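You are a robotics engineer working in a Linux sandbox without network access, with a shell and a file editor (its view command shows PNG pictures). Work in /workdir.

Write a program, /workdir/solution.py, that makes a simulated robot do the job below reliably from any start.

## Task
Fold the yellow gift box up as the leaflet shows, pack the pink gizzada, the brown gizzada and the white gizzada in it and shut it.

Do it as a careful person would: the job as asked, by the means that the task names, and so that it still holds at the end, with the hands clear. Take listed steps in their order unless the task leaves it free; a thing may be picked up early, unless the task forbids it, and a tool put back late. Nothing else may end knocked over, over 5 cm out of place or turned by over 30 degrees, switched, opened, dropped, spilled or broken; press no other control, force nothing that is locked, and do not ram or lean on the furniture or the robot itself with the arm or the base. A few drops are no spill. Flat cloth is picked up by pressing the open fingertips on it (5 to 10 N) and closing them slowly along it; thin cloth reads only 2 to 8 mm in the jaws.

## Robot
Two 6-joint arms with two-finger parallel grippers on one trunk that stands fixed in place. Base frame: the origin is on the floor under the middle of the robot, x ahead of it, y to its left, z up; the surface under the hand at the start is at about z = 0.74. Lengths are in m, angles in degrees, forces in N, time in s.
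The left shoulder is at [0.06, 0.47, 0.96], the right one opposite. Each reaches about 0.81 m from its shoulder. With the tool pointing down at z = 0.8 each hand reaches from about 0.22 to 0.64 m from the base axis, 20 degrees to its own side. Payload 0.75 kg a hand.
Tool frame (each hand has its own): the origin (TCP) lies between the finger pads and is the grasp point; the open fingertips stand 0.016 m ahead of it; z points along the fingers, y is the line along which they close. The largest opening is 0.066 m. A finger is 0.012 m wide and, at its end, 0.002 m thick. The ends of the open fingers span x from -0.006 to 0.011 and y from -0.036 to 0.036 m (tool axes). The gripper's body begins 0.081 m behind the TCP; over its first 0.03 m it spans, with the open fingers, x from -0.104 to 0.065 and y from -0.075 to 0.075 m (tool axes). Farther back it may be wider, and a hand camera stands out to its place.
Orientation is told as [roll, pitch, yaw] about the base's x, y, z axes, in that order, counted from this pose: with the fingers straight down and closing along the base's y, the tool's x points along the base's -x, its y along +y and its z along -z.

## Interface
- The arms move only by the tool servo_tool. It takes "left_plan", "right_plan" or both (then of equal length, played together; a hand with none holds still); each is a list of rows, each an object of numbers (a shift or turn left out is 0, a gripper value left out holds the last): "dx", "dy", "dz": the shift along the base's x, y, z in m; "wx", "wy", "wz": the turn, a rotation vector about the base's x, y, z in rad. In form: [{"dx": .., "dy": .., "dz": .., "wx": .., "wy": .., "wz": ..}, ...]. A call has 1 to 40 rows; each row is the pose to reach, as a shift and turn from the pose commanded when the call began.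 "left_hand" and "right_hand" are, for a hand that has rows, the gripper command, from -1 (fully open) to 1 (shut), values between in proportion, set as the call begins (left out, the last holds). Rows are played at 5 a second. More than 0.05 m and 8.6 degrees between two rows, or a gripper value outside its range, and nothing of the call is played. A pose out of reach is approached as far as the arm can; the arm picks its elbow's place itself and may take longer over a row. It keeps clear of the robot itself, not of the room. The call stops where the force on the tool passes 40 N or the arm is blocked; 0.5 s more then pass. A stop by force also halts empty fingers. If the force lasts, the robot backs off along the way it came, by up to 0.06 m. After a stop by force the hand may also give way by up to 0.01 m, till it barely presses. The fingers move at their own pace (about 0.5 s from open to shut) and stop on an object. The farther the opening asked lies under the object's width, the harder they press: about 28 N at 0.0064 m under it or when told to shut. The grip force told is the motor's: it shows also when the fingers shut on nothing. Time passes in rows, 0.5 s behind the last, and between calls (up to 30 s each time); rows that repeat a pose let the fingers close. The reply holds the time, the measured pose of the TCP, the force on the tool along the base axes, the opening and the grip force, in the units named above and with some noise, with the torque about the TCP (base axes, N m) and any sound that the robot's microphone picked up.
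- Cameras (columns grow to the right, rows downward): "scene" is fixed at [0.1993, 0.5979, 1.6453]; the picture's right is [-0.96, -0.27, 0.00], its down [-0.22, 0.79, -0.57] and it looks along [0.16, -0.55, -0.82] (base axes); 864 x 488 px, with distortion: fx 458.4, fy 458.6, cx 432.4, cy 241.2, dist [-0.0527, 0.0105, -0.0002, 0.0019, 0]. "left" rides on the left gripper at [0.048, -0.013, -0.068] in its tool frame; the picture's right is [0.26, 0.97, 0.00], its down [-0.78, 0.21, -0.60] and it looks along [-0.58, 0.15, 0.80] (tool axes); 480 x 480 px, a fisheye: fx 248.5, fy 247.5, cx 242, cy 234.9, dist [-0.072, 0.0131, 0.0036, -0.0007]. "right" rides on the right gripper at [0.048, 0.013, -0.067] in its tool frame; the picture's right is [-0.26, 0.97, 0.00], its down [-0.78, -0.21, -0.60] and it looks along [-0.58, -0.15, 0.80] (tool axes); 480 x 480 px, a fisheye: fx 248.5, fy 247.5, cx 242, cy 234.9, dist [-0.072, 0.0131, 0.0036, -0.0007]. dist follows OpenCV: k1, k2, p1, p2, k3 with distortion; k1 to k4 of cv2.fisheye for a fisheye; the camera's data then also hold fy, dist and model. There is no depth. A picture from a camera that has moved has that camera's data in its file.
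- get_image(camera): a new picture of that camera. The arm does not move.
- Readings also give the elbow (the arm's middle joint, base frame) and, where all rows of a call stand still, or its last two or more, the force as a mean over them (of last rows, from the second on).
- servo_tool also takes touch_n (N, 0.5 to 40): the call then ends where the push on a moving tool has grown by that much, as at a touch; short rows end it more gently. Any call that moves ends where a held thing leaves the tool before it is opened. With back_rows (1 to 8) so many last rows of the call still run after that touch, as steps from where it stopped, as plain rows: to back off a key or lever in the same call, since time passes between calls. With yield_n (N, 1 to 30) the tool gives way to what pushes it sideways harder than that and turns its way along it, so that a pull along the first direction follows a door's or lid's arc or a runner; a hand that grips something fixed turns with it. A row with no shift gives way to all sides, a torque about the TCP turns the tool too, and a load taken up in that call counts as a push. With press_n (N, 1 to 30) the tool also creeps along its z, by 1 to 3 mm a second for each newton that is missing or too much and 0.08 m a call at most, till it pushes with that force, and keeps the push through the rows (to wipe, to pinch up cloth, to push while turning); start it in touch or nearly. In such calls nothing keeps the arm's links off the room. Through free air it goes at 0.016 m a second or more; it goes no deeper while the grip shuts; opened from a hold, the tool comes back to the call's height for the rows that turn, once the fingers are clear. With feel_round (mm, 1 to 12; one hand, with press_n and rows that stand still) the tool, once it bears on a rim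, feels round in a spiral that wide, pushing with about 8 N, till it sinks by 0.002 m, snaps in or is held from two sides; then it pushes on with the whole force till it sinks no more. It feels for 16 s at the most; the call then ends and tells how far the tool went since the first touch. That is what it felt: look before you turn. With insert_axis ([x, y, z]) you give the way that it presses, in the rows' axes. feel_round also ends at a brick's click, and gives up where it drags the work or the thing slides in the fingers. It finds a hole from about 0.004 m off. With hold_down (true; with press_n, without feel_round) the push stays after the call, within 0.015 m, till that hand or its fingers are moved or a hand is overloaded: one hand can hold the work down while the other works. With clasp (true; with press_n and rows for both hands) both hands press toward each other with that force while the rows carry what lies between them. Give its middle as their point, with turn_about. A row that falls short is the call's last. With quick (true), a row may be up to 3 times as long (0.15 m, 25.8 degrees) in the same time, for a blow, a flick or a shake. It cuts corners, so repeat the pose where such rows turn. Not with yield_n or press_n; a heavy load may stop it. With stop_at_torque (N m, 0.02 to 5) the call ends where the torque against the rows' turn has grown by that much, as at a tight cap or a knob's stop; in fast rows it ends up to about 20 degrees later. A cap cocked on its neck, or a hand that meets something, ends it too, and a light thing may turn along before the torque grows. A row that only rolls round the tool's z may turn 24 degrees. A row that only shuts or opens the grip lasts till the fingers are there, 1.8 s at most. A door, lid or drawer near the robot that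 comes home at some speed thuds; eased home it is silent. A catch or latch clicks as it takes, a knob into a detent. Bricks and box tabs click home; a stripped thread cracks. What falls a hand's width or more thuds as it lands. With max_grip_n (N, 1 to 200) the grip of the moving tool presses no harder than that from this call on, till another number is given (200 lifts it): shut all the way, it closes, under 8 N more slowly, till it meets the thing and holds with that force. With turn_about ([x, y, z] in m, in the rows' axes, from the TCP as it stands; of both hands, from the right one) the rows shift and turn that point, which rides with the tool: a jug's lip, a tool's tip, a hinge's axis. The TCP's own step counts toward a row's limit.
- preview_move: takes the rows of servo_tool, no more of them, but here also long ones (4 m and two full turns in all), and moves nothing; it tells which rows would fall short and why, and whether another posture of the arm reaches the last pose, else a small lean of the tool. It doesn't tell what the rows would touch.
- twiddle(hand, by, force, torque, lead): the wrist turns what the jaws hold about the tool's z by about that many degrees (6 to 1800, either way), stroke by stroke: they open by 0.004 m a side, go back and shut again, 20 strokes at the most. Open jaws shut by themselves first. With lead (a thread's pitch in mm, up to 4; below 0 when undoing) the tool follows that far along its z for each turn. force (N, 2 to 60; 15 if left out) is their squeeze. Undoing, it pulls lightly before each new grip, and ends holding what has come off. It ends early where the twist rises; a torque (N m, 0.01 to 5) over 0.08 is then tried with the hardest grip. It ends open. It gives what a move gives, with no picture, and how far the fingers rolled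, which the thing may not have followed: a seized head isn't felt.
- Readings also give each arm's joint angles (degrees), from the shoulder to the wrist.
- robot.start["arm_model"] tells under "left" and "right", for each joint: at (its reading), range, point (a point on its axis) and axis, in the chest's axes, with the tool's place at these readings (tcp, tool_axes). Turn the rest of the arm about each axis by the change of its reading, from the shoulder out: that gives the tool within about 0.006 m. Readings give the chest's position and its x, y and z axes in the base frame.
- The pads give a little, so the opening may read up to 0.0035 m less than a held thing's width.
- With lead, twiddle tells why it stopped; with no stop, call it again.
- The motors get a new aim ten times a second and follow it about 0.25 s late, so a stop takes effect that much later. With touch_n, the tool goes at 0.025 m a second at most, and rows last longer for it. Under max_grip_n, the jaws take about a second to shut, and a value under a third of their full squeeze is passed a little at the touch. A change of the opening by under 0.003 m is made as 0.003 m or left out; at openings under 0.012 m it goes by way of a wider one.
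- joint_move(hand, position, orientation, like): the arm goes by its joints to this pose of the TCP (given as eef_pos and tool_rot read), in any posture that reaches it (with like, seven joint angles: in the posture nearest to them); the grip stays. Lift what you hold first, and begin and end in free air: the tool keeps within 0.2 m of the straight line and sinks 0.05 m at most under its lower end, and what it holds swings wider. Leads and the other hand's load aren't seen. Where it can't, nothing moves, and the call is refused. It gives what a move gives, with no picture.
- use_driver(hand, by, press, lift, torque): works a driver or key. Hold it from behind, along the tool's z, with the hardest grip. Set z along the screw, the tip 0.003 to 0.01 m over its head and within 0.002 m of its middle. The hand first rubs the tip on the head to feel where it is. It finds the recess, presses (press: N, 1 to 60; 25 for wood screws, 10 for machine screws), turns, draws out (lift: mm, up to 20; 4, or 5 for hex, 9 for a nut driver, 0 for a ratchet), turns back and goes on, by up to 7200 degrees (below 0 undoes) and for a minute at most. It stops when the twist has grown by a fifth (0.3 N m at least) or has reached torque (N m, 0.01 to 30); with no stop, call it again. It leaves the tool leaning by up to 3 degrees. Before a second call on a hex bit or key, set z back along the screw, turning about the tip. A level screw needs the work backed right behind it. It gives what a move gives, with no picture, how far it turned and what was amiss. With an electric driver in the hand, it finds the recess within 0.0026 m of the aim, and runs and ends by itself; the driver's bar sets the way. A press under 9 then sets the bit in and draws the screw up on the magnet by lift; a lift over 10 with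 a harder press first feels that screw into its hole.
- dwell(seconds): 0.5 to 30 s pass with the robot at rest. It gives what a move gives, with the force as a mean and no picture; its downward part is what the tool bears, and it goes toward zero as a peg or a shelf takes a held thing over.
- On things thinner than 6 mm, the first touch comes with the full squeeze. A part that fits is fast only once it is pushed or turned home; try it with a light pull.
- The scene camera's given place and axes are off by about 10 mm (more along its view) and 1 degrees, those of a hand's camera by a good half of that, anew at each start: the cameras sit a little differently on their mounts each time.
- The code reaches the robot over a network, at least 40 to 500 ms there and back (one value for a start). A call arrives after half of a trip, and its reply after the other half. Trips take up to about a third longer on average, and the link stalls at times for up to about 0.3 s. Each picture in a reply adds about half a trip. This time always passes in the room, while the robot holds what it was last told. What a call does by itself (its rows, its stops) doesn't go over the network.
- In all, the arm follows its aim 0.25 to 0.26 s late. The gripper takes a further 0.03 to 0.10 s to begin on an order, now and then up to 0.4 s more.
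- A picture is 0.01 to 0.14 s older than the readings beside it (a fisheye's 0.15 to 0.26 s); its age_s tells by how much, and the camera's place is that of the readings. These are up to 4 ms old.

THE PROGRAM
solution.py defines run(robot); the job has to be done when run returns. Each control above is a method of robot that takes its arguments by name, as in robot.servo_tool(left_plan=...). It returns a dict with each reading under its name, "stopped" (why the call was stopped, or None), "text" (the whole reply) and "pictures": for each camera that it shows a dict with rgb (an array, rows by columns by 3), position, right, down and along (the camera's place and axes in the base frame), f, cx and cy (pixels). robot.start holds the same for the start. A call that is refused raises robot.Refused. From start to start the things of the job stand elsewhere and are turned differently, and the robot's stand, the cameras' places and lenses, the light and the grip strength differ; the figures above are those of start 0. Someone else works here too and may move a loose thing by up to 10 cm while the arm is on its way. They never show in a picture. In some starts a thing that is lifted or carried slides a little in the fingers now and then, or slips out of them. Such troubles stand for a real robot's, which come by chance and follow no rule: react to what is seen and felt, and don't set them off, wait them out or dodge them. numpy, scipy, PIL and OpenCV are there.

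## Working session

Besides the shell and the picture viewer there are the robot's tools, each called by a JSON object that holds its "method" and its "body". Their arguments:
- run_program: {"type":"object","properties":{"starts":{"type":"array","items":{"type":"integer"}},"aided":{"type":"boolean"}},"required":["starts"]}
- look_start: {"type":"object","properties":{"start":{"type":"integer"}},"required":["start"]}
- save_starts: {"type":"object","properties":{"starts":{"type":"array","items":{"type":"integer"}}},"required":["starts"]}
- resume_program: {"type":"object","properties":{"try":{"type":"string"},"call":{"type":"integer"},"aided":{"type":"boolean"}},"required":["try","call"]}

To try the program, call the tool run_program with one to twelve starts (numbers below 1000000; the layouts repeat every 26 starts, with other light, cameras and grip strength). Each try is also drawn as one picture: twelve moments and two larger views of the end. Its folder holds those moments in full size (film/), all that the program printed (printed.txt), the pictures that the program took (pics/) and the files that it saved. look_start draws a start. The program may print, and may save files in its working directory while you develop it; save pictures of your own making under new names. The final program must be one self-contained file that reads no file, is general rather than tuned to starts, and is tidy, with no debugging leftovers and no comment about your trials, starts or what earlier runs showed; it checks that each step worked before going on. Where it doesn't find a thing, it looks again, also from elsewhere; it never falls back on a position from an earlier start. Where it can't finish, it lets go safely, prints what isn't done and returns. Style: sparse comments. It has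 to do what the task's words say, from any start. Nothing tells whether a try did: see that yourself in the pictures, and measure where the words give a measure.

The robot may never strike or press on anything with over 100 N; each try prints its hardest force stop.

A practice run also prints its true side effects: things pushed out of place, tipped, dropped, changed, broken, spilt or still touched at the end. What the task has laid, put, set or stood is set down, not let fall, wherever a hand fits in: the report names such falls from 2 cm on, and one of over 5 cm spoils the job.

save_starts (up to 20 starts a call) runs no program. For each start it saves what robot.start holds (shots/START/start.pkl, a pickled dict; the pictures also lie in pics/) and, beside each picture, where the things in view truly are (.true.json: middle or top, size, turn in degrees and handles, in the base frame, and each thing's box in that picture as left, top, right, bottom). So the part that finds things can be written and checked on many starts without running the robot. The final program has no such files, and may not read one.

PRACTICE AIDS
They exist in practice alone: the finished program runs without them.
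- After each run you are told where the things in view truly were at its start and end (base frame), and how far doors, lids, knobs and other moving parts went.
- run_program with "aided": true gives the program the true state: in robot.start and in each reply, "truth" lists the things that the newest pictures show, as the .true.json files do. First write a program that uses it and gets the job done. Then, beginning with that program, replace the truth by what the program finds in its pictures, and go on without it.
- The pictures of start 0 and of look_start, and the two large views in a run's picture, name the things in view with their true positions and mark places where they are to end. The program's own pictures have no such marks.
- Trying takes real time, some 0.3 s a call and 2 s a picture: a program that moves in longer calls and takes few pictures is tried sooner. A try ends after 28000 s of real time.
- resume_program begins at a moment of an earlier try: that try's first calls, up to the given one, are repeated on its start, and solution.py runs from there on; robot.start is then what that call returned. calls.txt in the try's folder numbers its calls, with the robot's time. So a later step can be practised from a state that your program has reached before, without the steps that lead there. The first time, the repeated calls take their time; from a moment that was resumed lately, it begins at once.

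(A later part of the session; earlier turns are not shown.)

```bash
cd /workdir && cat ops.py
```

```text
from eyes import *

# ---------------------------------------------------------------- folding

# a fingertip's way round a flap's crease: outward from it, and into the box
SWEEP = (29, 13), (20, 25), (6, 31), (-10, 31), (-22, 27)


def parts(k, *names):
    return [NAME[k][0] + name for name in names]


class Folder(Eyes):
    def __init__(self, robot):
        super().__init__(robot)
        self.holder, self.latched, self.creased = None, set(), set()

    def raise_hands(self, hands, by, opening=None):
        ways = {k: self.arm[k].target() for k in hands}
        self.move({k: [Way(w.p, w.R), Way(w.p + (0, 0, by), w.R)] for k, w in ways.items()}, opening=opening)

    def feel(self, k, layers, what):
        if self.arm[k].width > CARD * layers + 1:
            self.wait(1)
        if not CARD * layers - 2.3 < self.arm[k].width < CARD * layers + 3:
            raise Trouble(f'the {NAME[k]} hand has not got {what}')

    def feel_crease(self, k, flap, what):
        self.feel(k, 2, what)
        self.creased.add(flap)
        self.box.angle[flap] = 96

    def turned_in(self, flap):
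        """Whether an ear or a wing was felt to lie flat on its panel, and isn't seen to have sprung back."""
        return flap in self.creased and self.box.angle[flap] > 60

    def pin(self, k, x, y, force, tilt, lean, facing=0, over=30):
        way = lambda z, f=0: self.box.way(k, (x, y, z), facing, tilt, lean, force=(0, 0, -f))
        self.travel({k: way(30)}, over, opening=0)
        self.move({k: [way(12), way(CARD), way(CARD, force)]}, speed=40, rest=1)

    def pry(self, hands, x, y, facing, lean, grip, end=-28):
        """Bends up a flat flap: one fingertip holds the blank down at x, y while the other lifts the flap's edge."""
        level = dict.fromkeys(hands, .8)

        def ways(z, tilt, width=66, press=0):
            return {k: self.box.way(k, (x, y, z), facing, level[k] + tilt, lean, -width / 2, (0, 0, -press)) for k in hands}

        def arc(tilts, press=12):
            return {k: [ways(2, t, np.interp(t, (-30, 0), (55, 59)), press)[k] for t in tilts] for k in hands}

        self.travel(ways(14, 4), 50, opening=66)
        self.move({k: [ways(5, 4)[k], ways(5, 4, press=7)[k]] for k in hands}, speed=25, rest=2)
        table = {k: self.arm[k].fingertip(1)[2] for k in hands}
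        for _ in range(3):
            self.move(ways(2, 0, press=12), rest=2)
            hover = {k: self.arm[k].fingertip(1)[2] - table[k] for k in hands}
            for k in hands:
                level[k] += (hover[k] + .35) / 1.15 if hover[k] > .3 else -1
            print('   hover', {k: round(h, 1) for k, h in hover.items()}, level)
            if min(hover.values()) > .3:
                break
            level.update({k: level[k] - (h + .35) / 1.15 for k, h in hover.items() if h > .3})
        self.move(ways(2, 0, press=12))
        self.move(ways(2, 0, 59, 12), opening=44, grip=grip, rest=5)
        self.note('grip')
        self.move(arc((-1, -2.5)), turn=4)
        self.move(arc(np.linspace(-4, end, 5)), turn=18)
        self.note('lift')
        held = min(self.arm[k].width for k in hands) > 48
        if held:
            self.wait(4)
        self.move(arc((end, -20, -12), 6), turn=25)
        self.move(ways(35, 0), opening=66, speed=60)
        self.note('free')
        return held

    def lift_front(self):
        self.pry(NAME, 78, -39, 0, 22, 13)
        self.box.angle['F'] = 9

    def bear_down(self, k, most=26):
        """Presses harder till the fingertips are down at their way."""
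        for _ in range(3):
            way = self.arm[k].target()
            short = self.arm[k].pose().p[2] - way.p[2]
            print('   short', round(short, 1), way.force.round())
            if short < .8 or way.force[2] <= -most:
                break
            self.move({k: way._replace(force=vec(*way.force[:2], max(way.force[2] - 2 * short, -most)))}, rest=2)

    def fold_front(self):
        def way(a, r, deep=0, force=ZERO):
            p = (24, -WALL_Y - r * cos(a) - CARD / 2 * sin(a), CARD / 2 * (1 - cos(a)) + r * sin(a) - deep)
            return self.box.way(RIGHT, p, 0, 3, 40, 33, force)
        start = self.box.angle['F']
        deep = min(WALL * sin(start) - 2, 9)
        self.travel({RIGHT: way(0, 55, -20)}, 0)
        self.pin(LEFT, 6, 12, 22, 0, 40)
        self.move({RIGHT: [way(0, 55, -2), way(start, WALL, deep)]}, speed=40)
        up = [way(a, WALL, deep, (0, np.interp(a, (30, 90), (8, 6)), 4 * cos(a))) for a in np.linspace(start, 90, 8)]
        over = [way(a, WALL - deep, 0, np.interp(a, (130, 153), (7, 14)) * vec(0, .7 * sin(a), cos(a)))
                for a in np.linspace(100, 153, 6)]
        self.move({LEFT: self.arm[LEFT].target()._replace(force=self.box.way(LEFT, ZERO, force=(0, -3, -22)).force)})
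        self.move({RIGHT: up + over}, speed=40)
        self.note('down')
        self.wait(6)
        self.note('dwell')
        self.move({RIGHT: [way(a, WALL - deep) for a in (150, 130, 110, 90, 70)] + [way(70, 80)]}, speed=50)
        self.raise_hands([LEFT], 60)
        self.park([RIGHT])
        self.box.angle.update(F=90, lfe=-35, rfe=-35)
        self.note('free')

    def park(self, hands, over=90):
        self.travel({k: self.box.way(k, (190, -45, 100), 0, 0, 15) for k in hands}, over)

    def hold(self, k, lift=0, tip=0, press=0, up=0):
        """The way of a hand that has the front wall between its pads; tip leans the wall outward."""
        p = 42, -WALL_Y - (14 + up) * sin(tip), (14 + up) * cos(tip) + CARD / 2 + lift
        return self.box.way(k, p, 0, tip, self.lean, force=(0, 0, -press))

    def clamp(self, k, x, y, lean=32):
        """Takes the front wall, slides the box to x, y, square to the robot, and holds it down."""
        tip = np.clip(90 - self.box.angle['F'], -5, 6)
        if self.holder == k and norm(self.box.place[:2] - (x, y)) < 10:
            return
        if self.holder != k:
            self.unclamp()
            self.lean, self.holder = lean, k
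            self.travel({k: self.hold(k, 0, tip, up=46)}, 70, opening=44)
            self.move({k: self.hold(k, 0, tip)}, speed=60)
            self.jaws([k], 0, grip=25, rest=4)
            self.note('clamped')
            self.feel(k, 1, 'the front wall')
        self.box.place = vec(x, y, -90)
        self.move({k: [self.hold(k, 0, tip), self.hold(k, press=10)]}, speed=40, turn=15, rest=2)
        self.note('placed')
        self.look()

    def unclamp(self, park=True):
        k, self.holder = self.holder, None
        if k:
            self.move({k: self.hold(k)}, speed=40)
            self.jaws([k], 36)
            self.move({k: self.hold(k, up=55)})
            if park:
                self.park([k])

    def look(self, *hinges):
        fast = [name for k in self.latched for name in parts(k, *'oti', 'fe', 'be')]
        return self.observe([k for k in NAME if k != self.holder], hinges, fast)

    def fold_back(self):
        """Hoists the front to get a finger under the wing, and swings the lid over by that, the back wall with it."""
        self.clamp(LEFT, self.bench, -20, 10)
        box = self.box

        def scoop(x, z, width=30):
            return box.way(RIGHT, (x, 163, z), 90, 50, 0, width / 2)

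        def carry(a, press=0, bend=1):
            wing, bearing = np.interp(a, (10, 40, 70, 110, 148), (38, 22, 8, 0, -12)), np.interp(a, (10, 70), (0, 25))
            force = 3.2 * bend * vec(0, -sin(a), cos(a)) - press * vec(0, cos(a), sin(a))
            return box.grasp(RIGHT, 'rw', 116, 163, bearing, force=force, B=a, L=6 * bend * min(a / 30, 1), rw=wing)

        def push(a, z=-1, press=0):
            return box.way(LEFT, box.point('B', (0, WALL_Y + 40, z), B=a), 0, 0, 20, force=(0, 0, -press))
        tip = min(90 - box.angle['F'], 3)
        self.travel({RIGHT: scoop(185, 14, 66)}, 50, opening=66)
        self.move({LEFT: self.hold(LEFT, 25, tip + 10)}, rest=2)
        self.note('hoisted')
        self.move({RIGHT: [scoop(170, 4, 66), scoop(120, 4, 66)]}, speed=50)
        self.note('under')
        self.unclamp(park=False)
        self.pin(LEFT, 0, 6, 18, 22, 10, over=70)
        self.note('pinned')
        self.move({RIGHT: scoop(124, 14)}, opening=30, speed=30)
        self.move({RIGHT: carry(8, bend=0)}, opening=0, grip=25, speed=30, rest=3)
        self.note('grip')
        self.feel(RIGHT, 1, 'the wing')
        self.move({RIGHT: [carry(a) for a in np.linspace(20, 86, 6)] + [carry(86, 14)]}, speed=60)
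        self.note('up')
        self.move({LEFT: [box.way(LEFT, p, 0, 22, 10) for p in ((0, 6, CARD), (0, -5, 70), (200, -30, 90))]})
        self.note('unpinned')
        self.move({RIGHT: [carry(a, np.interp(a, (90, 130), (14, 5))) for a in np.linspace(95, 138, 5)]}, speed=60)
        self.note('over')
        self.travel({LEFT: push(138, -30)}, 130)
        self.move({LEFT: [push(138, -3), push(146, press=8), push(156, press=14)]}, speed=25)
        self.move({RIGHT: carry(148, bend=0)})
        self.note('pushed')
        self.bear_down(LEFT, 30)
        self.note('down')
        self.wait(8)
        self.note('dwell')
        self.move({LEFT: [push(145), push(138, -20)]}, speed=40)
        self.park([LEFT], 130)
        self.move({RIGHT: [carry(a, bend=0) for a in (130, 110, 90)]}, speed=60)
        self.jaws([RIGHT], 30)
        w = self.arm[RIGHT].target()
        self.move({RIGHT: Way(w.p - 50 * w.R[:, 2], w.R)})
        self.park([RIGHT])
        box.angle.update(B=87, rw=3, lbe=-27, rbe=-27)
        self.note('free')

    def fold_ear(self, k, ear, side):
        """Sweeps an ear round with one finger and pinches it flat against its wall."""
        def way(u, v, width=0):
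            lean = np.interp(v, (-52, -12), (48, 56))
            return self.box.way(k, (EAR_X + u, side * (WALL_Y - v), 26), 0, 0, lean, side * width / 2, corner=False)
        self.travel({k: way(70, -52)}, 0, opening=0)
        self.move({k: [way(46 * cos(a) - 16, 46 * sin(a) - 12) for a in (-60, -40, -20, 0)]}, speed=70)
        self.note('swept')
        self.move({k: [way(u, v, 50) for u, v in SWEEP]}, opening=50, speed=45)
        self.note('round')
        self.jaws([k], 0, grip=20, rest=15)
        self.note('pinched')
        self.feel_crease(k, ear, 'the ear')
        self.jaws([k], 56)
        self.note('open')
        self.move({k: way(75, 2)}, speed=80)
        self.note('free')

    def fold_ears(self, k):
        self.clamp(-k, self.station, -10)
        self.travel({k: self.box.way(k, (215, -60, 75), 0, 0, 45)}, 0)
        for side, ear in zip((-1, 1), parts(k, 'fe', 'be')):
            if not self.turned_in(ear):
                self.fold_ear(k, ear, side)
        self.park([k])

    def raise_side(self, k):
        """Hoists the box to get a finger under the end of the side strip, and stands the strip up."""
        self.clamp(-k, self.station, -10)
        box, self.clicked = self.box, False

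        def hand(p, force=ZERO):
            out = np.interp(p[0], (150, 195), (0, 1))
            return box.way(k, p, 90 - 9 * out, 18, 4 * out - 9, 33, force, corner=False)

        def lift(a, more=0):
            bend = np.clip(a / 3, 0, 5) + more / 2
            edge = box.point('ri', (211, -5, 0), ro=a, rt=bend, ri=bend)
            total = a + 2 * bend
            slope, deep = max(total, 72), np.interp(total, (45, 85), (14, 15))
            along, normal = vec(cos(total), 0, sin(total)), vec(-sin(total), 0, cos(total))
            force = 1.5 * normal - np.interp(total, (40, 65), (4, 0)) * along
            return hand(edge - deep * vec(cos(slope), 0, sin(slope)), force)

        self.travel({k: hand((232, -5, 12))}, 40, opening=66)
        self.move({-k: self.hold(-k, 20, 4)}, rest=2)
        self.note('hoisted')
        self.move({k: [hand((225, -5, 2)), hand((206, -5, 2), (-3, 0, 0))]}, speed=30)
        self.note('under')
        self.move({-k: [self.hold(-k), self.hold(-k, press=12)], k: [lift(8), lift(10)]}, speed=20)
        self.note('lowered')
        for a in ((15, 22), (30, 45), (60, 75, 90)):
            self.move({k: [lift(x) for x in a]}, speed=40)
            self.note(f'lift {a[-1]:.0f}')
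        self.move({k: [lift(90, more) for more in (15, 30, 45)]}, speed=50)
        self.note('over')
        self.move({k: [hand(p) for p in ((110, -5, 95), (165, -5, 85), (190, -5, 100))]})
        box.angle.update(zip(parts(k, *'oti'), (45, 14, 2)))
        self.note('free')

    def roll_side(self, k):
        """Rolls the side strip over the ears with one finger, the other following outside the wall."""
        self.clamp(-k, self.station, -10)
        box = self.box
        outer, top, inner = map(box.angle.get, parts(k, *'oti'))

        def hand(p, tilt=15, width=48, force=ZERO):
            return box.way(k, p, 90, tilt, -9, -width / 2, force, corner=False)

        def face(a, z=-1):
            return box.point('ri', (197, -5, z), ro=a, rt=top, ri=inner)

        def roll(total):
            rt = np.interp(total, (90, 140, 200, 245, 270), (0, 36, 90, 90, 72))
            p = box.point('ri', (np.interp(total, (205, 240), (197, 203)), -5, -1), ro=90, rt=rt, ri=total - 90 - rt)
            tilt = np.interp(total, (140, 160, 185, 215, 240), (15, 22, 20, 0, -15))
            width = min((110 - p[0]) * cos(tilt) - ((51 if tilt < 0 else p[2]) - p[2]) * sin(tilt), 48) if total > 170 else 48
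            return hand(p, tilt, width, 4.5 * vec(-max(sin(total), 0), 0, cos(total))), width

        start = face(outer, -18)
        self.move({k: [hand(vec(start[0] + 5, -5, 110)), hand(start)]}, opening=48)
        self.move({k: [hand(face(a)) for a in np.linspace(outer, 90, 4)] + [roll(a)[0] for a in (140, 160, 170)]}, speed=50)
        self.note('upright')
        for total in (185, 200, 215, 226, 236, 245, 252, 260, 270):
            way, width = roll(total)
            self.insist({k: way}, opening=width, speed=60, grip=200)
            self.note(f'roll {total}')
        self.seat_side(k)

    def pinch_side(self, k, z, press=0):
        return self.box.way(k, (105, -5, z), 90, -3, -9, force=(0, 0, -press), corner=False)

    def seat_side(self, k):
        """Pinches the double wall and presses it down till its tab clicks into the floor."""
        self.jaws([k], 0, grip=9, rest=5)
        self.note('squeeze')
        self.move({k: self.pinch_side(k, 17)}, rest=2, turn=15)
        self.note('level')
        self.box.angle.update(zip(parts(k, 'o', 't', 'i', 'fe', 'be'), (89.5, 82, 97, 90, 90)))
        for z, press in ((16, 10), (13, 18), (10, 24), (7, 28)):
            self.move({k: self.pinch_side(k, z, press)}, rest=3)
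            self.note('down')
            if self.clicked:
                self.latched.add(k)
                self.clicked = False
                break
        self.move({k: self.pinch_side(k, 12)})
        self.jaws([k], 44)
        self.raise_hands([k], 65)
        self.park([k])
        self.note('free')

    def reseat_side(self, k):
        self.clamp(-k, self.station, -10)
        self.travel({k: self.pinch_side(k, 75)}, 0, opening=44)
        self.move({k: self.pinch_side(k, 17)}, speed=60)
        self.seat_side(k)

    def fold_tuck(self, k, end=138):
        """One hand holds the lid by its side, the other rolls the flap over by its edge."""
        box = self.box

        def way(flap, force=0, up=0):
            p = box.point('T', (30, np.interp(flap, (45, 95), (241.5, 237)), 0), T=flap) + (0, 0, up + max(flap - 90, 0) / 10)
            slant = np.interp(flap, (0, 10, 30, 80, 140), (0, 7, 2, -5, -42))
            return box.way(k, p, 90, 20, 0, force=force * vec(0, -sin(slant), -cos(slant)), corner=False)

        def steady(x, force=ZERO):
            p = box.point('L', (x, WALL_Y + WALL + 60 + (x - 80) * .27, CARD / 2))
            return box.way(-k, p, 0, 0, 75, force=force, corner=False)
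        flap = box.angle['T']
        self.travel({-k: steady(165)}, 0, opening=44)
        self.move({-k: steady(80)}, speed=80)
        self.jaws([-k], 0, grip=200, rest=4)
        self.note('steadied')
        self.feel(-k, 1, 'the lid')
        self.travel({k: way(flap, 0, 18)}, 215, opening=0)
        self.move({k: [way(flap), way(flap, 12)]}, speed=30, rest=1)
        self.note('on')
        for a in (8, 16, 30, 50, 70, 95, 115, end, end):
            box.angle['T'] = a
            back = np.interp(a, (8, 30, 90, 135), (4, 3.5, 3, -3))
            self.move({k: way(a, np.interp(a, (16, 30, 60), (13, 9, 6.5))), -k: steady(80, vec(0, back, -3))},
                      speed=25, firm=NAME if a > 120 else ())
            self.note(f'tuck {a}')
        self.wait(5)
        self.note('dwell')
        self.move({k: [way(a, force) for a, force in ((120, 4), (100, 2), (80, 0))] + [way(80, 0, 30)], -k: steady(80)}, speed=50)
        box.angle['T'] = 80
        self.jaws([-k], 30)
        self.move({-k: steady(170)}, speed=80)
        self.note('free')

    def ridge(self, k, x, ahead=0, up=0, force=ZERO, **angles):
        """A way with the shut fingertips on the crease between the lid and the tuck flap."""
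        p = self.box.point('L', (x, WALL_Y + WALL + LID, CARD / 2), **angles) + (0, -ahead, up + CARD / 2)
        return self.box.way(k, p, 90, 20, -5, force=force, corner=False)

    def fold_wing(self, k):
        box = self.box

        def way(u, v, width=0, force=0):
            a = np.degrees(np.arctan2(max(v, 0), u))
            p = box.point('L', (WING_X + u, WALL_Y + WALL + 48, CARD / 2 + v))
            return box.way(k, p, 0, 0, 70, width / 2, force * vec(-sin(a), -cos(a), 0), corner=False)
        self.travel({-k: self.ridge(-k, -30, 3, 20)}, 170, opening=0)
        self.move({-k: [self.ridge(-k, -30, 3), self.ridge(-k, -30, 3, 0, (0, 0, -16))]}, speed=30, rest=1)
        self.note('pinned')
        self.travel({k: way(80, -28)}, 0, opening=0)
        self.move({k: [way(26, -28), way(26, -12)]}, speed=70)
        self.note('behind')
        for u, v in SWEEP:
            self.move({k: way(.85 * u, .88 * v, 50, 2)}, opening=50, speed=45)
            self.note('sweep')
        self.move({k: way(-22, 27, 50)}, opening=0, grip=20, rest=5)
        self.note('pinched')
        self.wait(1.8)
        self.note('dwell')
        self.feel_crease(k, *parts(k, 'w'), 'the wing')
        self.move({k: way(-22, 18)}, opening=66, grip=200, rest=2)
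        self.note('open')
        self.move({k: way(80, 18)}, speed=80)
        self.raise_hands([-k], 25)
        self.park([-k], 175)
        self.park([k], 0)
        self.note('free')

    def bend_lid(self, k):
        """Bows the lid by its crease, so that it stays half shut."""
        def carry(a):
            return self.ridge(k, 40, 0, 0, (0, -np.interp(a, (0, 30), (2, 0)), -np.interp(a, (0, 15, 45), (12, 9, 3))), L=a)
        start = self.box.angle['L']
        self.park(NAME, 0)
        self.travel({k: self.ridge(k, 40, 0, 20)}, 170, opening=0)
        self.move({k: [self.ridge(k, 40), carry(start)]}, speed=30, rest=1)
        self.note('on')
        self.move({k: [carry(a) for a in (8, 15, 30, 46, 60, 70, 76) if a > start]}, speed=40)
        self.note('bowed')
        self.wait(4)
        self.move({k: [self.ridge(k, 40, L=a) for a in (66, 55, 44)] + [self.ridge(k, 40, 0, 30, L=44)]}, speed=40)
        self.box.angle['L'] = 44
        self.park([k], 160)
        self.note('free')

    def shut(self, k):
        """One hand steers the tuck flap behind the front wall as the other presses the lid down."""
        box = self.box

        def press(a, force=0, back=0, off=0):
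            """One fingertip is on the lid; the other keeps the box from sliding back."""
            stop = vec(8, WALL_Y + 3, 39)
            span = box.point('L', (-12, WALL_Y + WALL + 47, 0), L=a) - stop
            facing, tilt = np.degrees([np.arctan2(span[0], -span[1]), -np.arcsin(span[2] / norm(span))])
            way = box.way(k, stop + 59 * span / norm(span), facing, tilt, 32, 29.5, (0, -back, -force))
            return way._replace(p=way.p - off * way.R[:, 2] + (0, 0, off / 2))

        def steer(a, flap, force=0, off=0):
            p = box.point('T', (0, WALL_Y + WALL + LID + np.interp(a, (58, 70), (28, 20)), -1), L=a, T=flap)
            return box.way(-k, p + off * vec(1, -.1, .8), -65, 10, 56, force=(0, force, 0), corner=False)
        start, flap = np.clip(box.angle['L'], 46, 56), box.angle['T']
        self.park(NAME, 0)
        self.travel({k: press(start, off=35), -k: steer(start, flap - 15, off=40)}, 130, opening={k: 59, -k: 0})
        self.move({k: [press(start, off=8), press(start)], -k: steer(start, flap - 15)}, speed=40)
        self.note('before')
        for a, bent in ((start, flap + 8), (start, 103), (start, 116), (start / 2 + 29, 117),
                        (58, 117), (62, 117), (66, 117), (70, 115), (74, 112)):
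            box.angle['L'] = a
            force = (bent - flap) * np.interp(a, (58, 70), (.14, .19))
            self.insist({k: press(a, np.interp(a, (52, 66), (1, 3)), .5 * force), -k: steer(a, bent, force)}, speed=25, firm=NAME)
            self.note(f'lid {a:.0f}')
        print('   tips', [box.local(self.arm[k].fingertip(f)) for f in (1, -1)], box.local(self.arm[-k].pose().p))
        self.insist({-k: [steer(74, 85), steer(74, 85, 0, 70)], k: press(74, 3)})
        self.note('alone')
        self.park([-k], 0)
        for a, force in ((80, 6), (86, 8), (91, 10), (91, 16)):
            box.angle['L'] = a
            self.insist({k: press(a, force)}, speed=30, rest=1)
            self.note(f'lid {a}')
            print('   tips', [box.local(self.arm[k].fingertip(f)) for f in (1, -1)])
            if self.arm[k].fingertip(1)[2] > box.world(box.point('L', (0, WALL_Y + WALL + 47, 0)))[2] + 6:
                raise Trouble('the tuck flap has caught on the front wall')
        self.wait(4)
        self.note('press')
        rest = press(91)
        self.insist({k: [rest._replace(p=rest.p + (7, 0, up)) for up in (6, 70)]}, speed=40, opening=66)
        self.note('free')
```

```bash
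cd /workdir && cat main.py; cat eyes.py
```

```text
from ops import *

# ---------------------------------------------------------------- shifting the blank and the gizzadas

HUB = vec(0, 35, 0)
PACK_LEAN = -20
PRESS_POINTS = (135, 0, -135, 0), (135, 0, -65, 150), (45, -76, -45, 220), (0, -74, 0, 220)
SLIDING = vec(.1, .1, .35)
FACINGS = 90, 60, 30, 0, 120, -30, 150, -60, -90


def side_of(spot):
    return LEFT if spot[1] > 0 else RIGHT


def hub_place(hub):
    return hub - about(2, hub[2]) @ HUB


class Packer(Folder):
    def over(self, k, spot, z, facing, lean):
        return BASE.way(k, (-k * spot[1], spot[0], z), facing, 0, lean, corner=False)

    def obstacles(self, name):
        """Points on the box and on the other gizzadas."""
        crust = [(26 * cos(a), 26 * sin(a), 18) for a in range(0, 360, 30)]
        cakes = [vec(*spot, TABLE) + crust for other, spot in self.cakes.items() if other != name]
        return cKDTree(np.concatenate([placed(self.box, RIM, RIM_PANEL), *cakes]))

    def best_facing(self, name, spot, lean):
        """The facing with which a hand comes down on a gizzada's spot most freely, and the room that it has then."""
        k, obstacles = side_of(spot), self.obstacles(name)

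        def room(way):
            centres, radii = gripper_balls(way, 66)
            return min(25, self.room(k, way), (obstacles.query(centres)[0] - radii).min() + 5)
        rooms = [min(room(self.over(k, spot, z, facing, lean)) for z in (7, 50)) for facing in FACINGS]
        return FACINGS[np.argmax(rooms)], max(rooms)

    def spy_cake(self, k, name, spot, reach):
        return find_cakes(self.views([k]), self.clutter(), spot - reach, spot + reach, reach / 60).get(name)

    def pick(self, k, name, lean):
        """Takes a gizzada gently by its crust, after a close look at it."""
        spot = self.cakes.pop(name)
        facing = self.best_facing(name, spot, lean)[0]
        self.travel({k: self.over(k, spot, 42, facing, lean)}, 70, opening=66)
        seen = self.spy_cake(k, name, spot, 60)
        if seen is None or norm(seen - spot) > 15:
            self.move({k: self.over(k, spot, 150, facing, lean)})
            if seen is None:
                seen = self.spy_cake(k, name, spot, 135)
                if seen is None or norm(seen - spot) > 30:
                    self.bare_spots.append(spot)
            if seen is not None:
                self.cakes[name] = seen
            raise Trouble(f'the {name} gizzada is no longer where it was')
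        self.bare_spots = []
        self.move({k: [self.over(k, seen, z, facing, lean) for z in (28, 7)]}, speed=50, rest=1)
        self.note('round')
        self.jaws([k], 36, grip=3.5, rest=7)
        self.note('gripped')
        self.move({k: self.over(k, seen, 30, facing, lean)}, speed=50)
        self.note('lifted')
        self.feel_cake(k)

    def feel_cake(self, k):
        if not 39 < self.arm[k].width < 55:
            raise Trouble(f'the {NAME[k]} hand has not got the gizzada')

    def set_down(self, k, way, opening):
        self.move({k: way}, speed=30, rest=1, firm=[k])
        self.note('down')
        self.feel_cake(k)
        self.jaws([k], opening, grip=200)
        self.raise_hands([k], 34)
        self.note('set')

    def in_the_way(self, spots):
        """Whether the blank will slide, or a hand will work, at these spots."""
        boxes = [changed(self.box, hub_place(hub) - self.box.place) for hub in self.route(180)]
        swept = np.concatenate([placed(box, RIM, RIM_PANEL)[::3] for box in boxes])
        return (gap(spots, swept) < 45) | (abs(spots[..., 1]) < 305)

    def awkward(self, name):
        return self.best_facing(name, self.cakes[name], PACK_LEAN)[1] < 6

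    def set_aside(self, name):
        k = side_of(self.cakes[name])
        lean = max((PACK_LEAN, -30, -40), key=lambda lean: min(self.best_facing(name, self.cakes[name], lean)[1], 15))
        spots = grid((self.edge + 55, self.right + 45), (620, self.left - 45), 10, 0).reshape(-1, 3)[:, :2]
        others = [(0, 0)] + [spot for other, spot in self.cakes.items() if other != name]
        spots = spots[(k * spots[:, 1] < -320) & ~self.in_the_way(spots) & (gap(spots, others) > 90) & (gap(spots, self.leaflet) > 90)]
        cost = norm((spots - (450, -345 * k)) * (1, 2)) + 3 * np.maximum(165 - gap(spots, others), 0)
        for spot in spots[np.argsort(cost)]:
            facing, room = self.best_facing(name, spot, lean)
            if min(room, self.best_facing(name, spot, PACK_LEAN)[1]) > 15:
                break
        else:
            raise Trouble(f'there is no room to set the {name} gizzada aside')
        self.pick(k, name, lean)
        self.travel({k: self.over(k, spot, 30, facing, lean)}, 30)
        self.set_down(k, self.over(k, spot, 6, facing, lean), 66)
        self.cakes[name] = spot

    def route(self, most):
        """Places of the flat blank's hub on its way to the bench: to where it can turn freely, round by so much at most, and on."""
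        goal, turn = vec(self.bench + HUB[1], 0), wrap(-90 - self.box.yaw)
        pivot = max((goal - (back, 0) for back in range(0, 31, 5)), key=lambda p: min(gap(p, self.leaflet), 230))
        yaw = self.box.yaw + np.clip(turn, -most, most)
        end = goal if abs(turn) <= most else pivot
        keys = [(*self.box.world(HUB)[:2], self.box.yaw), (*pivot, self.box.yaw), (*pivot, yaw), (*end, yaw)]
        if abs(turn) < 20:
            del keys[1:3]
        return np.concatenate([keys[:1]] + [np.linspace(a, b, 2 + int(norm(vec(*b) - a) / 8))[1:] for a, b in zip(keys, keys[1:])])

    def drag_ways(self, k, track, facing, z=CARD, press=0):
        headings = np.gradient(track, axis=0)
        forces = press * (.45 * headings / (norm(headings)[:, None] + 1) - (0, 0, 1))
        return [BASE.way(k, (-k * p[1], p[0], z), facing, 0, 35, force=(-k * f[1], f[0], f[2])) for p, f in zip(track, forces)]

    def drag_plans(self, most):
        """For each pair of points to press on: its merit, the blank's last place, and each hand's track and facing."""
        hubs = self.route(most)
        turn = hubs[-1, 2] - hubs[0, 2]
        leads = hubs + (hubs - hubs[0]) * SLIDING - (0, 0, SLIDING[2] * turn / 2)
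        for pair in [vec((s * a, b, 0), (s * c, d, 0))[::order] for a, b, c, d in PRESS_POINTS for s in (-1, 1) for order in (-1, 1)]:
            tracks = {k: np.array([Frame(*lead).world(point - HUB) for lead in leads]) for k, point in zip((LEFT, RIGHT), pair)}
            apart, room, hands = (tracks[LEFT] - tracks[RIGHT])[:, 1].min(), 15, {}
            if apart > 100:
                for k, track in tracks.items():
                    rooms = {facing: min(15, *(self.room(k, way, 0) for way in self.drag_ways(k, track, facing)))
                             for facing in (0, -15, 15, -30, 30, -45, -60)}
                    room = min(room, max(rooms.values()), track[:, 0].min() - self.edge - 20)
                    hands[k] = track, max(rooms, key=rooms.get)
                yield room + apart / 100 + abs(turn) / 6, hub_place(hubs[-1]), hands

    def drag(self):
        """Slides and turns the flat blank with a fingertip of each hand pressed on it, far apart."""
        _, place, hands = max((plan for most in (42, 28, 14) for plan in self.drag_plans(most)), key=lambda plan: plan[0])
        self.travel({k: self.drag_ways(k, *hands[k], 25)[0] for k in NAME}, 70, opening=0)
        ways = {k: self.drag_ways(k, *hands[k], press=7) for k in NAME}
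        self.move({k: [Way(*w[0][:2]), Way(*w[0][:2], vec(0, 0, -5))] for k, w in ways.items()}, speed=40)
        self.note('on')
        self.move(ways, speed=45, rest=2)
        self.box.place = place
        self.note('dragged')
        self.raise_hands(NAME, 40)

    def on_bench(self):
        return norm(self.box.place[:2] - (self.bench, 0)) < 12 and abs(wrap(self.box.yaw + 90)) < 4

    def inside(self, k, x, z, y=3):
        return self.box.way(k, (k * x, y, z), 90, 0, PACK_LEAN, corner=False)

    def passage(self, k, x):
        """Ways from beside the box, over its wall, to above its inside."""
        return [self.inside(k, k * 180, 72, -25), self.inside(k, x, 72, -15), self.inside(k, x, 66)]

    def slot(self):
        """Where along the box the next gizzada is to go, and where fingers can go down to make room there."""
        taken = sorted(self.packed.values())
        if not taken:
            return -44, -44
        if len(taken) == 2 and taken[1] - taken[0] > 66:
            return 0, np.mean(taken)
        side = -1 if np.mean(taken) > 0 else 1
        return 44 * side, side * max(44, max(side * x for x in taken) + 38)

    def spread(self, slot, entry):
        """Parts the gizzadas in the box with the backs of the fingers."""
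        k = LEFT
        self.travel({k: self.inside(k, k * 200, 72, -30)}, 0, opening=0)
        self.move({k: self.passage(k, entry) + [self.inside(k, entry, 36)]})
        self.move({k: [self.inside(k, entry, 11), self.inside(k, slot, 11)]}, speed=40, firm=[k])
        for width in (24, 34, 44, 52):
            self.jaws([k], width, rest=1)
        self.note('spread')
        self.jaws([k], 40)
        self.move({k: self.passage(k, slot)[::-1]})

    def pack(self, name, slot):
        k = side_of(self.cakes[name])
        self.pick(k, name, PACK_LEAN)
        self.travel({k: self.inside(k, k * 200, 40, -30)}, 30)
        self.move({k: self.passage(k, slot)})
        self.move({k: self.inside(k, slot, 26)}, speed=50, firm=[k])
        self.set_down(k, self.inside(k, slot, CARD + 6), 57)
        self.move({k: self.passage(k, slot)[::-1]})

    def count_cakes(self, views):
        """Notes the gizzadas that lie in the open box."""
        middle = self.box.place[:2]
        found = find_cakes(views, self.leaflet, middle - 105, middle + 105, 1.5, CARD)
        places = {name: self.box.local(vec(*spot, 0)) for name, spot in found.items() if name not in self.cakes}
        self.packed = {name: p[0] for name, p in places.items() if abs(p[0]) < 90 and abs(p[1]) < 40}


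# ---------------------------------------------------------------- the job

class Job(Packer):
    task = 'find the things on the table'

    def prepare(self):
        self.synchronise(NAME)
        self.survey(self.calibrate())
        self.packed = {}
        self.bench = max(352, self.edge + 120)
        self.station = max(395, self.edge + 85)

    def next_fold(self):
        angle = self.box.angle
        if not self.latched:
            if angle['F'] < 8:
                for name in CAKES:
                    if name not in self.cakes:
                        return f'find the {name} gizzada', (), self.seek, name
                    if self.in_the_way(self.cakes[name]) or self.awkward(name):
                        return f'set the {name} gizzada aside', (), self.set_aside, name
                if not self.on_bench():
                    return 'square the blank up', (), self.drag
                return 'lift the front wall', ['F'], self.lift_front
            if angle['F'] < 72:
                return 'fold the front wall', ('F', 'lfe', 'rfe'), self.fold_front
            if angle['B'] < 72:
                return 'fold the back wall', ('B', 'L', 'rw', 'lbe', 'rbe'), self.fold_back
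        for k in (RIGHT, LEFT):
            if k not in self.latched and not all(map(self.turned_in, parts(k, 'fe', 'be'))):
                return f'fold the {NAME[k]} ears in', parts(k, 'fe', 'be'), self.fold_ears, k
        for k in (LEFT, RIGHT):
            strip = parts(k, *'oti')
            if angle[strip[0]] < 60:
                self.latched.discard(k)
            if k in self.latched:
                continue
            if angle[strip[0]] < 25:
                return f'raise the {NAME[k]} side', strip, self.raise_side, k
            if angle[strip[0]] < 68:
                return f'roll the {NAME[k]} side in', strip, self.roll_side, k
            return f'press the {NAME[k]} side home', strip, self.reseat_side, k

    def next_packing(self):
        if self.holder or norm(self.box.place[:2] - (self.station, 20)) > 30 and self.box.angle['T'] < 30:
            return 'stand the box in the middle', (), self.centre
        for name in CAKES:
            if name not in self.packed:
                slot, entry = self.slot()
                if name not in self.cakes:
                    return f'find the {name} gizzada', (), self.seek, name
                if self.awkward(name):
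                    return f'set the {name} gizzada aside', (), self.set_aside, name
                if any(abs(x - slot) < 54 for x in self.packed.values()):
                    return f'make room for the {name} gizzada', (), self.spread, slot, entry
                return f'pack the {name} gizzada', (), self.pack, name, slot

    def next_closing(self):
        angle = self.box.angle
        if angle['L'] < 25:
            if angle['T'] < 68:
                return 'fold the tuck flap', 'LT', self.fold_tuck, RIGHT
            for k in NAME:
                if not self.turned_in(*parts(k, 'w')):
                    return f'fold the {NAME[k]} wing', parts(k, 'w'), self.fold_wing, k
        if angle['L'] < 37:
            return 'bend the lid', 'LT', self.bend_lid, LEFT
        if angle['L'] < 82:
            return 'shut the lid', 'LT', self.shut, RIGHT

    def centre(self):
        self.clamp(LEFT, self.station, 20)
        self.unclamp()

    def let_go(self):
        """Opens the hands, draws them back along their fingers and lifts them clear."""
        self.holder = None
        for k, arm in self.arm.items():
            now = arm.pose()
            if now.p[2] < TABLE + 195:
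                back = now.p - 55 * now.R[:, 2]
                aside = vec(back[0], -k * max(-k * back[1], 170 - k * self.box.place[1]), TABLE + 205)
                with suppress(Trouble):
                    self.move({k: now}, opening=np.clip(arm.width + 14, 28, 66), grip=200, rest=3)
                for p in (back, vec(*back[:2], max(back[2], TABLE + 90)), aside):
                    with suppress(Trouble):
                        self.move({k: Way(p, now.R)}, speed=60)

    def attempt(self, hinges, action, *arguments):
        try:
            action(*arguments)
        except Trouble as trouble:
            print(f'While trying to {self.task}: {trouble}.')
            self.let_go()
        views = self.look(*hinges)
        if len(self.latched) == 2 and not self.holder and self.box.angle['T'] < 30 and self.box.angle['L'] < 25:
            self.count_cakes(views)

    def work(self):
        attempts = Counter()
        while step := self.next_fold() or self.next_packing() or self.next_closing():
            self.task = step[0]
            attempts[self.task] += 1
            if attempts[self.task] > (15 if step[2] == self.drag else 6):
                raise Trouble('several attempts have failed')
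            self.attempt(*step[1:])


def run(robot):
    job = Job(robot)
    try:
        job.prepare()
        job.work()
        print('The box is folded, packed and shut.')
    except Trouble as trouble:
        job.let_go()
        print(f'Not done: could not {job.task} ({trouble}), so the box is not folded, packed and shut.')
from sight import *

# ---------------------------------------------------------------- looking

BASE = Frame(0, 0, -90)
# facing, tilt, lean and the camera's distance
GAZES = ((0, 0, 15, 330), (0, 0, 50, 290), (-45, 0, 35, 290), (-90, 0, 10, 300), (-90, -30, 10, 280), (-135, -25, -15, 280),
         (0, 30, 25, 280), (0, -25, 25, 280), (45, 10, 20, 290), (90, 20, -10, 300), (90, 45, 0, 260), (90, 15, -35, 280),
         (0, 0, 62, 250), (0, 0, 25, 220))
# the fingertips' place to the side and ahead, facing and lean
GLANCES = (330, 470, 90, -25), (300, 330, 0, -10), (200, 520, 90, -35), (420, 400, 45, -15), (300, 400, -90, -10), (150, 330, 0, 10)
LOOKOUTS = ((145, 20, 205), 26), ((125, -15, 230), 15), ((175, 20, 205), 38)


class Eyes(Rig):
    def __init__(self, robot):
        super().__init__(robot)
        self.box, self.cakes, self.bare_spots = Box(), {}, []
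        self.leaflet = np.linspace((590, -500), (590, 500), 100)

    def note(self, tag=''):
        pass

    def view(self, k):
        return View(self.robot.get_image(camera=NAME[k])['pictures'][NAME[k]], self.arm, k)

    def views(self, hands):
        self.move({k: self.arm[k].target() for k in hands})
        return [self.view(k) for k in hands]

    def room(self, k, way, width=66):
        """How far a hand would be from the robot's stand, the leaflet and its joints' stops (a degree counts as 2 mm)."""
        centres, radii = gripper_balls(way, width)
        x, z = centres[:, 0], centres[:, 2]
        free = np.minimum(np.maximum(x - 195, z - 890), gap(centres, self.leaflet) + .3 * (z - TABLE)) - radii
        return min(free.min(), 2 * self.arm[k].margin(way))

    def gaze(self, k, target, facing, tilt, lean, distance):
        """A way from which the hand's camera sees target, drawn in toward the shoulder where it must be."""
        R = BASE.way(k, ZERO, facing, tilt, lean).R
        off = np.interp(R[2, 2], (-.85, -.5), (12, -3))
        p = target - R @ (distance * vec(-sin(off), 0, cos(off)) + MOUNT * (1, k, 1))
        ways = (Way(p + (x, -k * y, 0), R) for x, y in sorted(np.mgrid[-90:91:30, 0:151:30].reshape(2, -1).T, key=norm))
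        return next((way for way in ways if self.room(k, way) > 18), None)

    def stand_by(self, hands):
        self.travel({k: BASE.way(k, (370, 400, 210), 0, 0, 10) for k in hands}, 150, opening=66)

    def find_box(self):
        for side, ahead in ((150, 400), (220, 330), (150, 470)):
            self.travel({k: BASE.way(k, (side, ahead, 270), 0, 0, 22) for k in NAME}, 270, opening=66)
            views = self.views(NAME)
            box = search(views, self.box)
            if agreement(views, box) > .73:
                self.box = box
                return
        raise Trouble('the box is not to be found')

    def calibrate(self):
        """Finds the errors of both arms from many sightings of the flat blank; gives the pictures."""
        for _ in range(3):
            self.find_box()
            views, sightings = [], []
            for k in NAME:
                self.stand_by([-k])
                for way in filter(None, [self.gaze(k, self.box.world(vec(0, 40, 0)), *gaze) for gaze in GAZES]):
                    self.travel({k: way}, 0)
                    views += self.views([k])
                    sightings += filter(None, [sight(views[-1], self.box)])
                self.stand_by([k])
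            if min(sum(s.k == k for s in sightings) for k in NAME) < 9:
                continue
            self.box.place, misfits = fit_arms(self.arm, sightings, self.box.place)
            print('   misfits', misfits.round(1), [a.errors.round(1) for a in self.arm.values()])
            if (misfits > 5).sum() <= 2:
                for view in views:
                    view.camera = self.arm[view.k].camera(view.q, self.arm[view.k].errors)
                return views
        raise Trouble('the pictures of the blank do not agree')

    def glance(self, side, ahead, facing, lean):
        self.travel({k: BASE.way(k, (side, ahead, 230), facing, 0, lean) for k in NAME}, 230, opening=66)
        return self.views(NAME)

    def survey(self, views):
        """Finds the table's edges, the leaflet and the gizzadas."""
        leaflet = find_leaflet(views, self.box)
        if len(leaflet) > 50:
            self.leaflet = leaflet
        glances = [view for glance in GLANCES[:2] for view in self.glance(*glance)]
        self.edge, self.right, self.left = table_bounds(views + glances)
        self.cakes = find_cakes(views + glances, self.clutter(), (self.edge + 18, self.right), (780, self.left))
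        print('   table', self.edge, self.right, self.left, 'leaflet', self.leaflet.min(0), self.leaflet.max(0))
        for name in CAKES:
            if name not in self.cakes:
                self.seek(name)

    def clutter(self):
        return np.vstack([self.leaflet, placed(self.box, RIM, RIM_PANEL)[:, :2], *self.bare_spots])

    def seek(self, name):
        """Looks from one place after another till the gizzada is seen twice on the same spot."""
        spots = []
        for glance in GLANCES:
            spot = find_cakes(self.glance(*glance), self.clutter(), (self.edge + 18, self.right), (780, self.left)).get(name)
            if spot is not None:
                if spots and gap(spot, spots) < 15:
                    self.cakes[name] = spot
                    return
                spots.append(spot)
        if not spots:
            raise Trouble(f'the {name} gizzada is not to be found')
        self.cakes[name] = spots[0]

    def fits(self, hands, hinges, fast):
        """Fits of the box to new pictures that take less and less for granted, each with its merit."""
        hinges = [name for name in hinges if name not in fast]
        for p, lean in LOOKOUTS:
            self.travel({k: Frame(*self.box.place[:2], -90).way(k, p, 0, 0, lean) for k in hands}, 0, opening=66)
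            self.synchronise(hands)
            views = self.views(hands)
            for free, moved, doubt in ((hinges, False, 0), (hinges, True, .005), (HINGES, False, .015)):
                box = locate(views, search(views, self.box) if moved else self.box, free, fast)
                print('   agreement', round(agreement(views, box), 3))
                yield agreement(views, box) - doubt, box, views

    def observe(self, hands, hinges, fast):
        """Brings the box's place and angles up to date; gives the pictures."""
        fits = []
        for fit in self.fits(hands, hinges, fast):
            fits.append(fit)
            if fit[0] > .965:
                break
        merit, box, views = max(fits, key=lambda fit: fit[0])
        if merit < .92:
            raise Trouble('the box does not look as it should')
        self.box = box
        self.note('looked')
        return views
```

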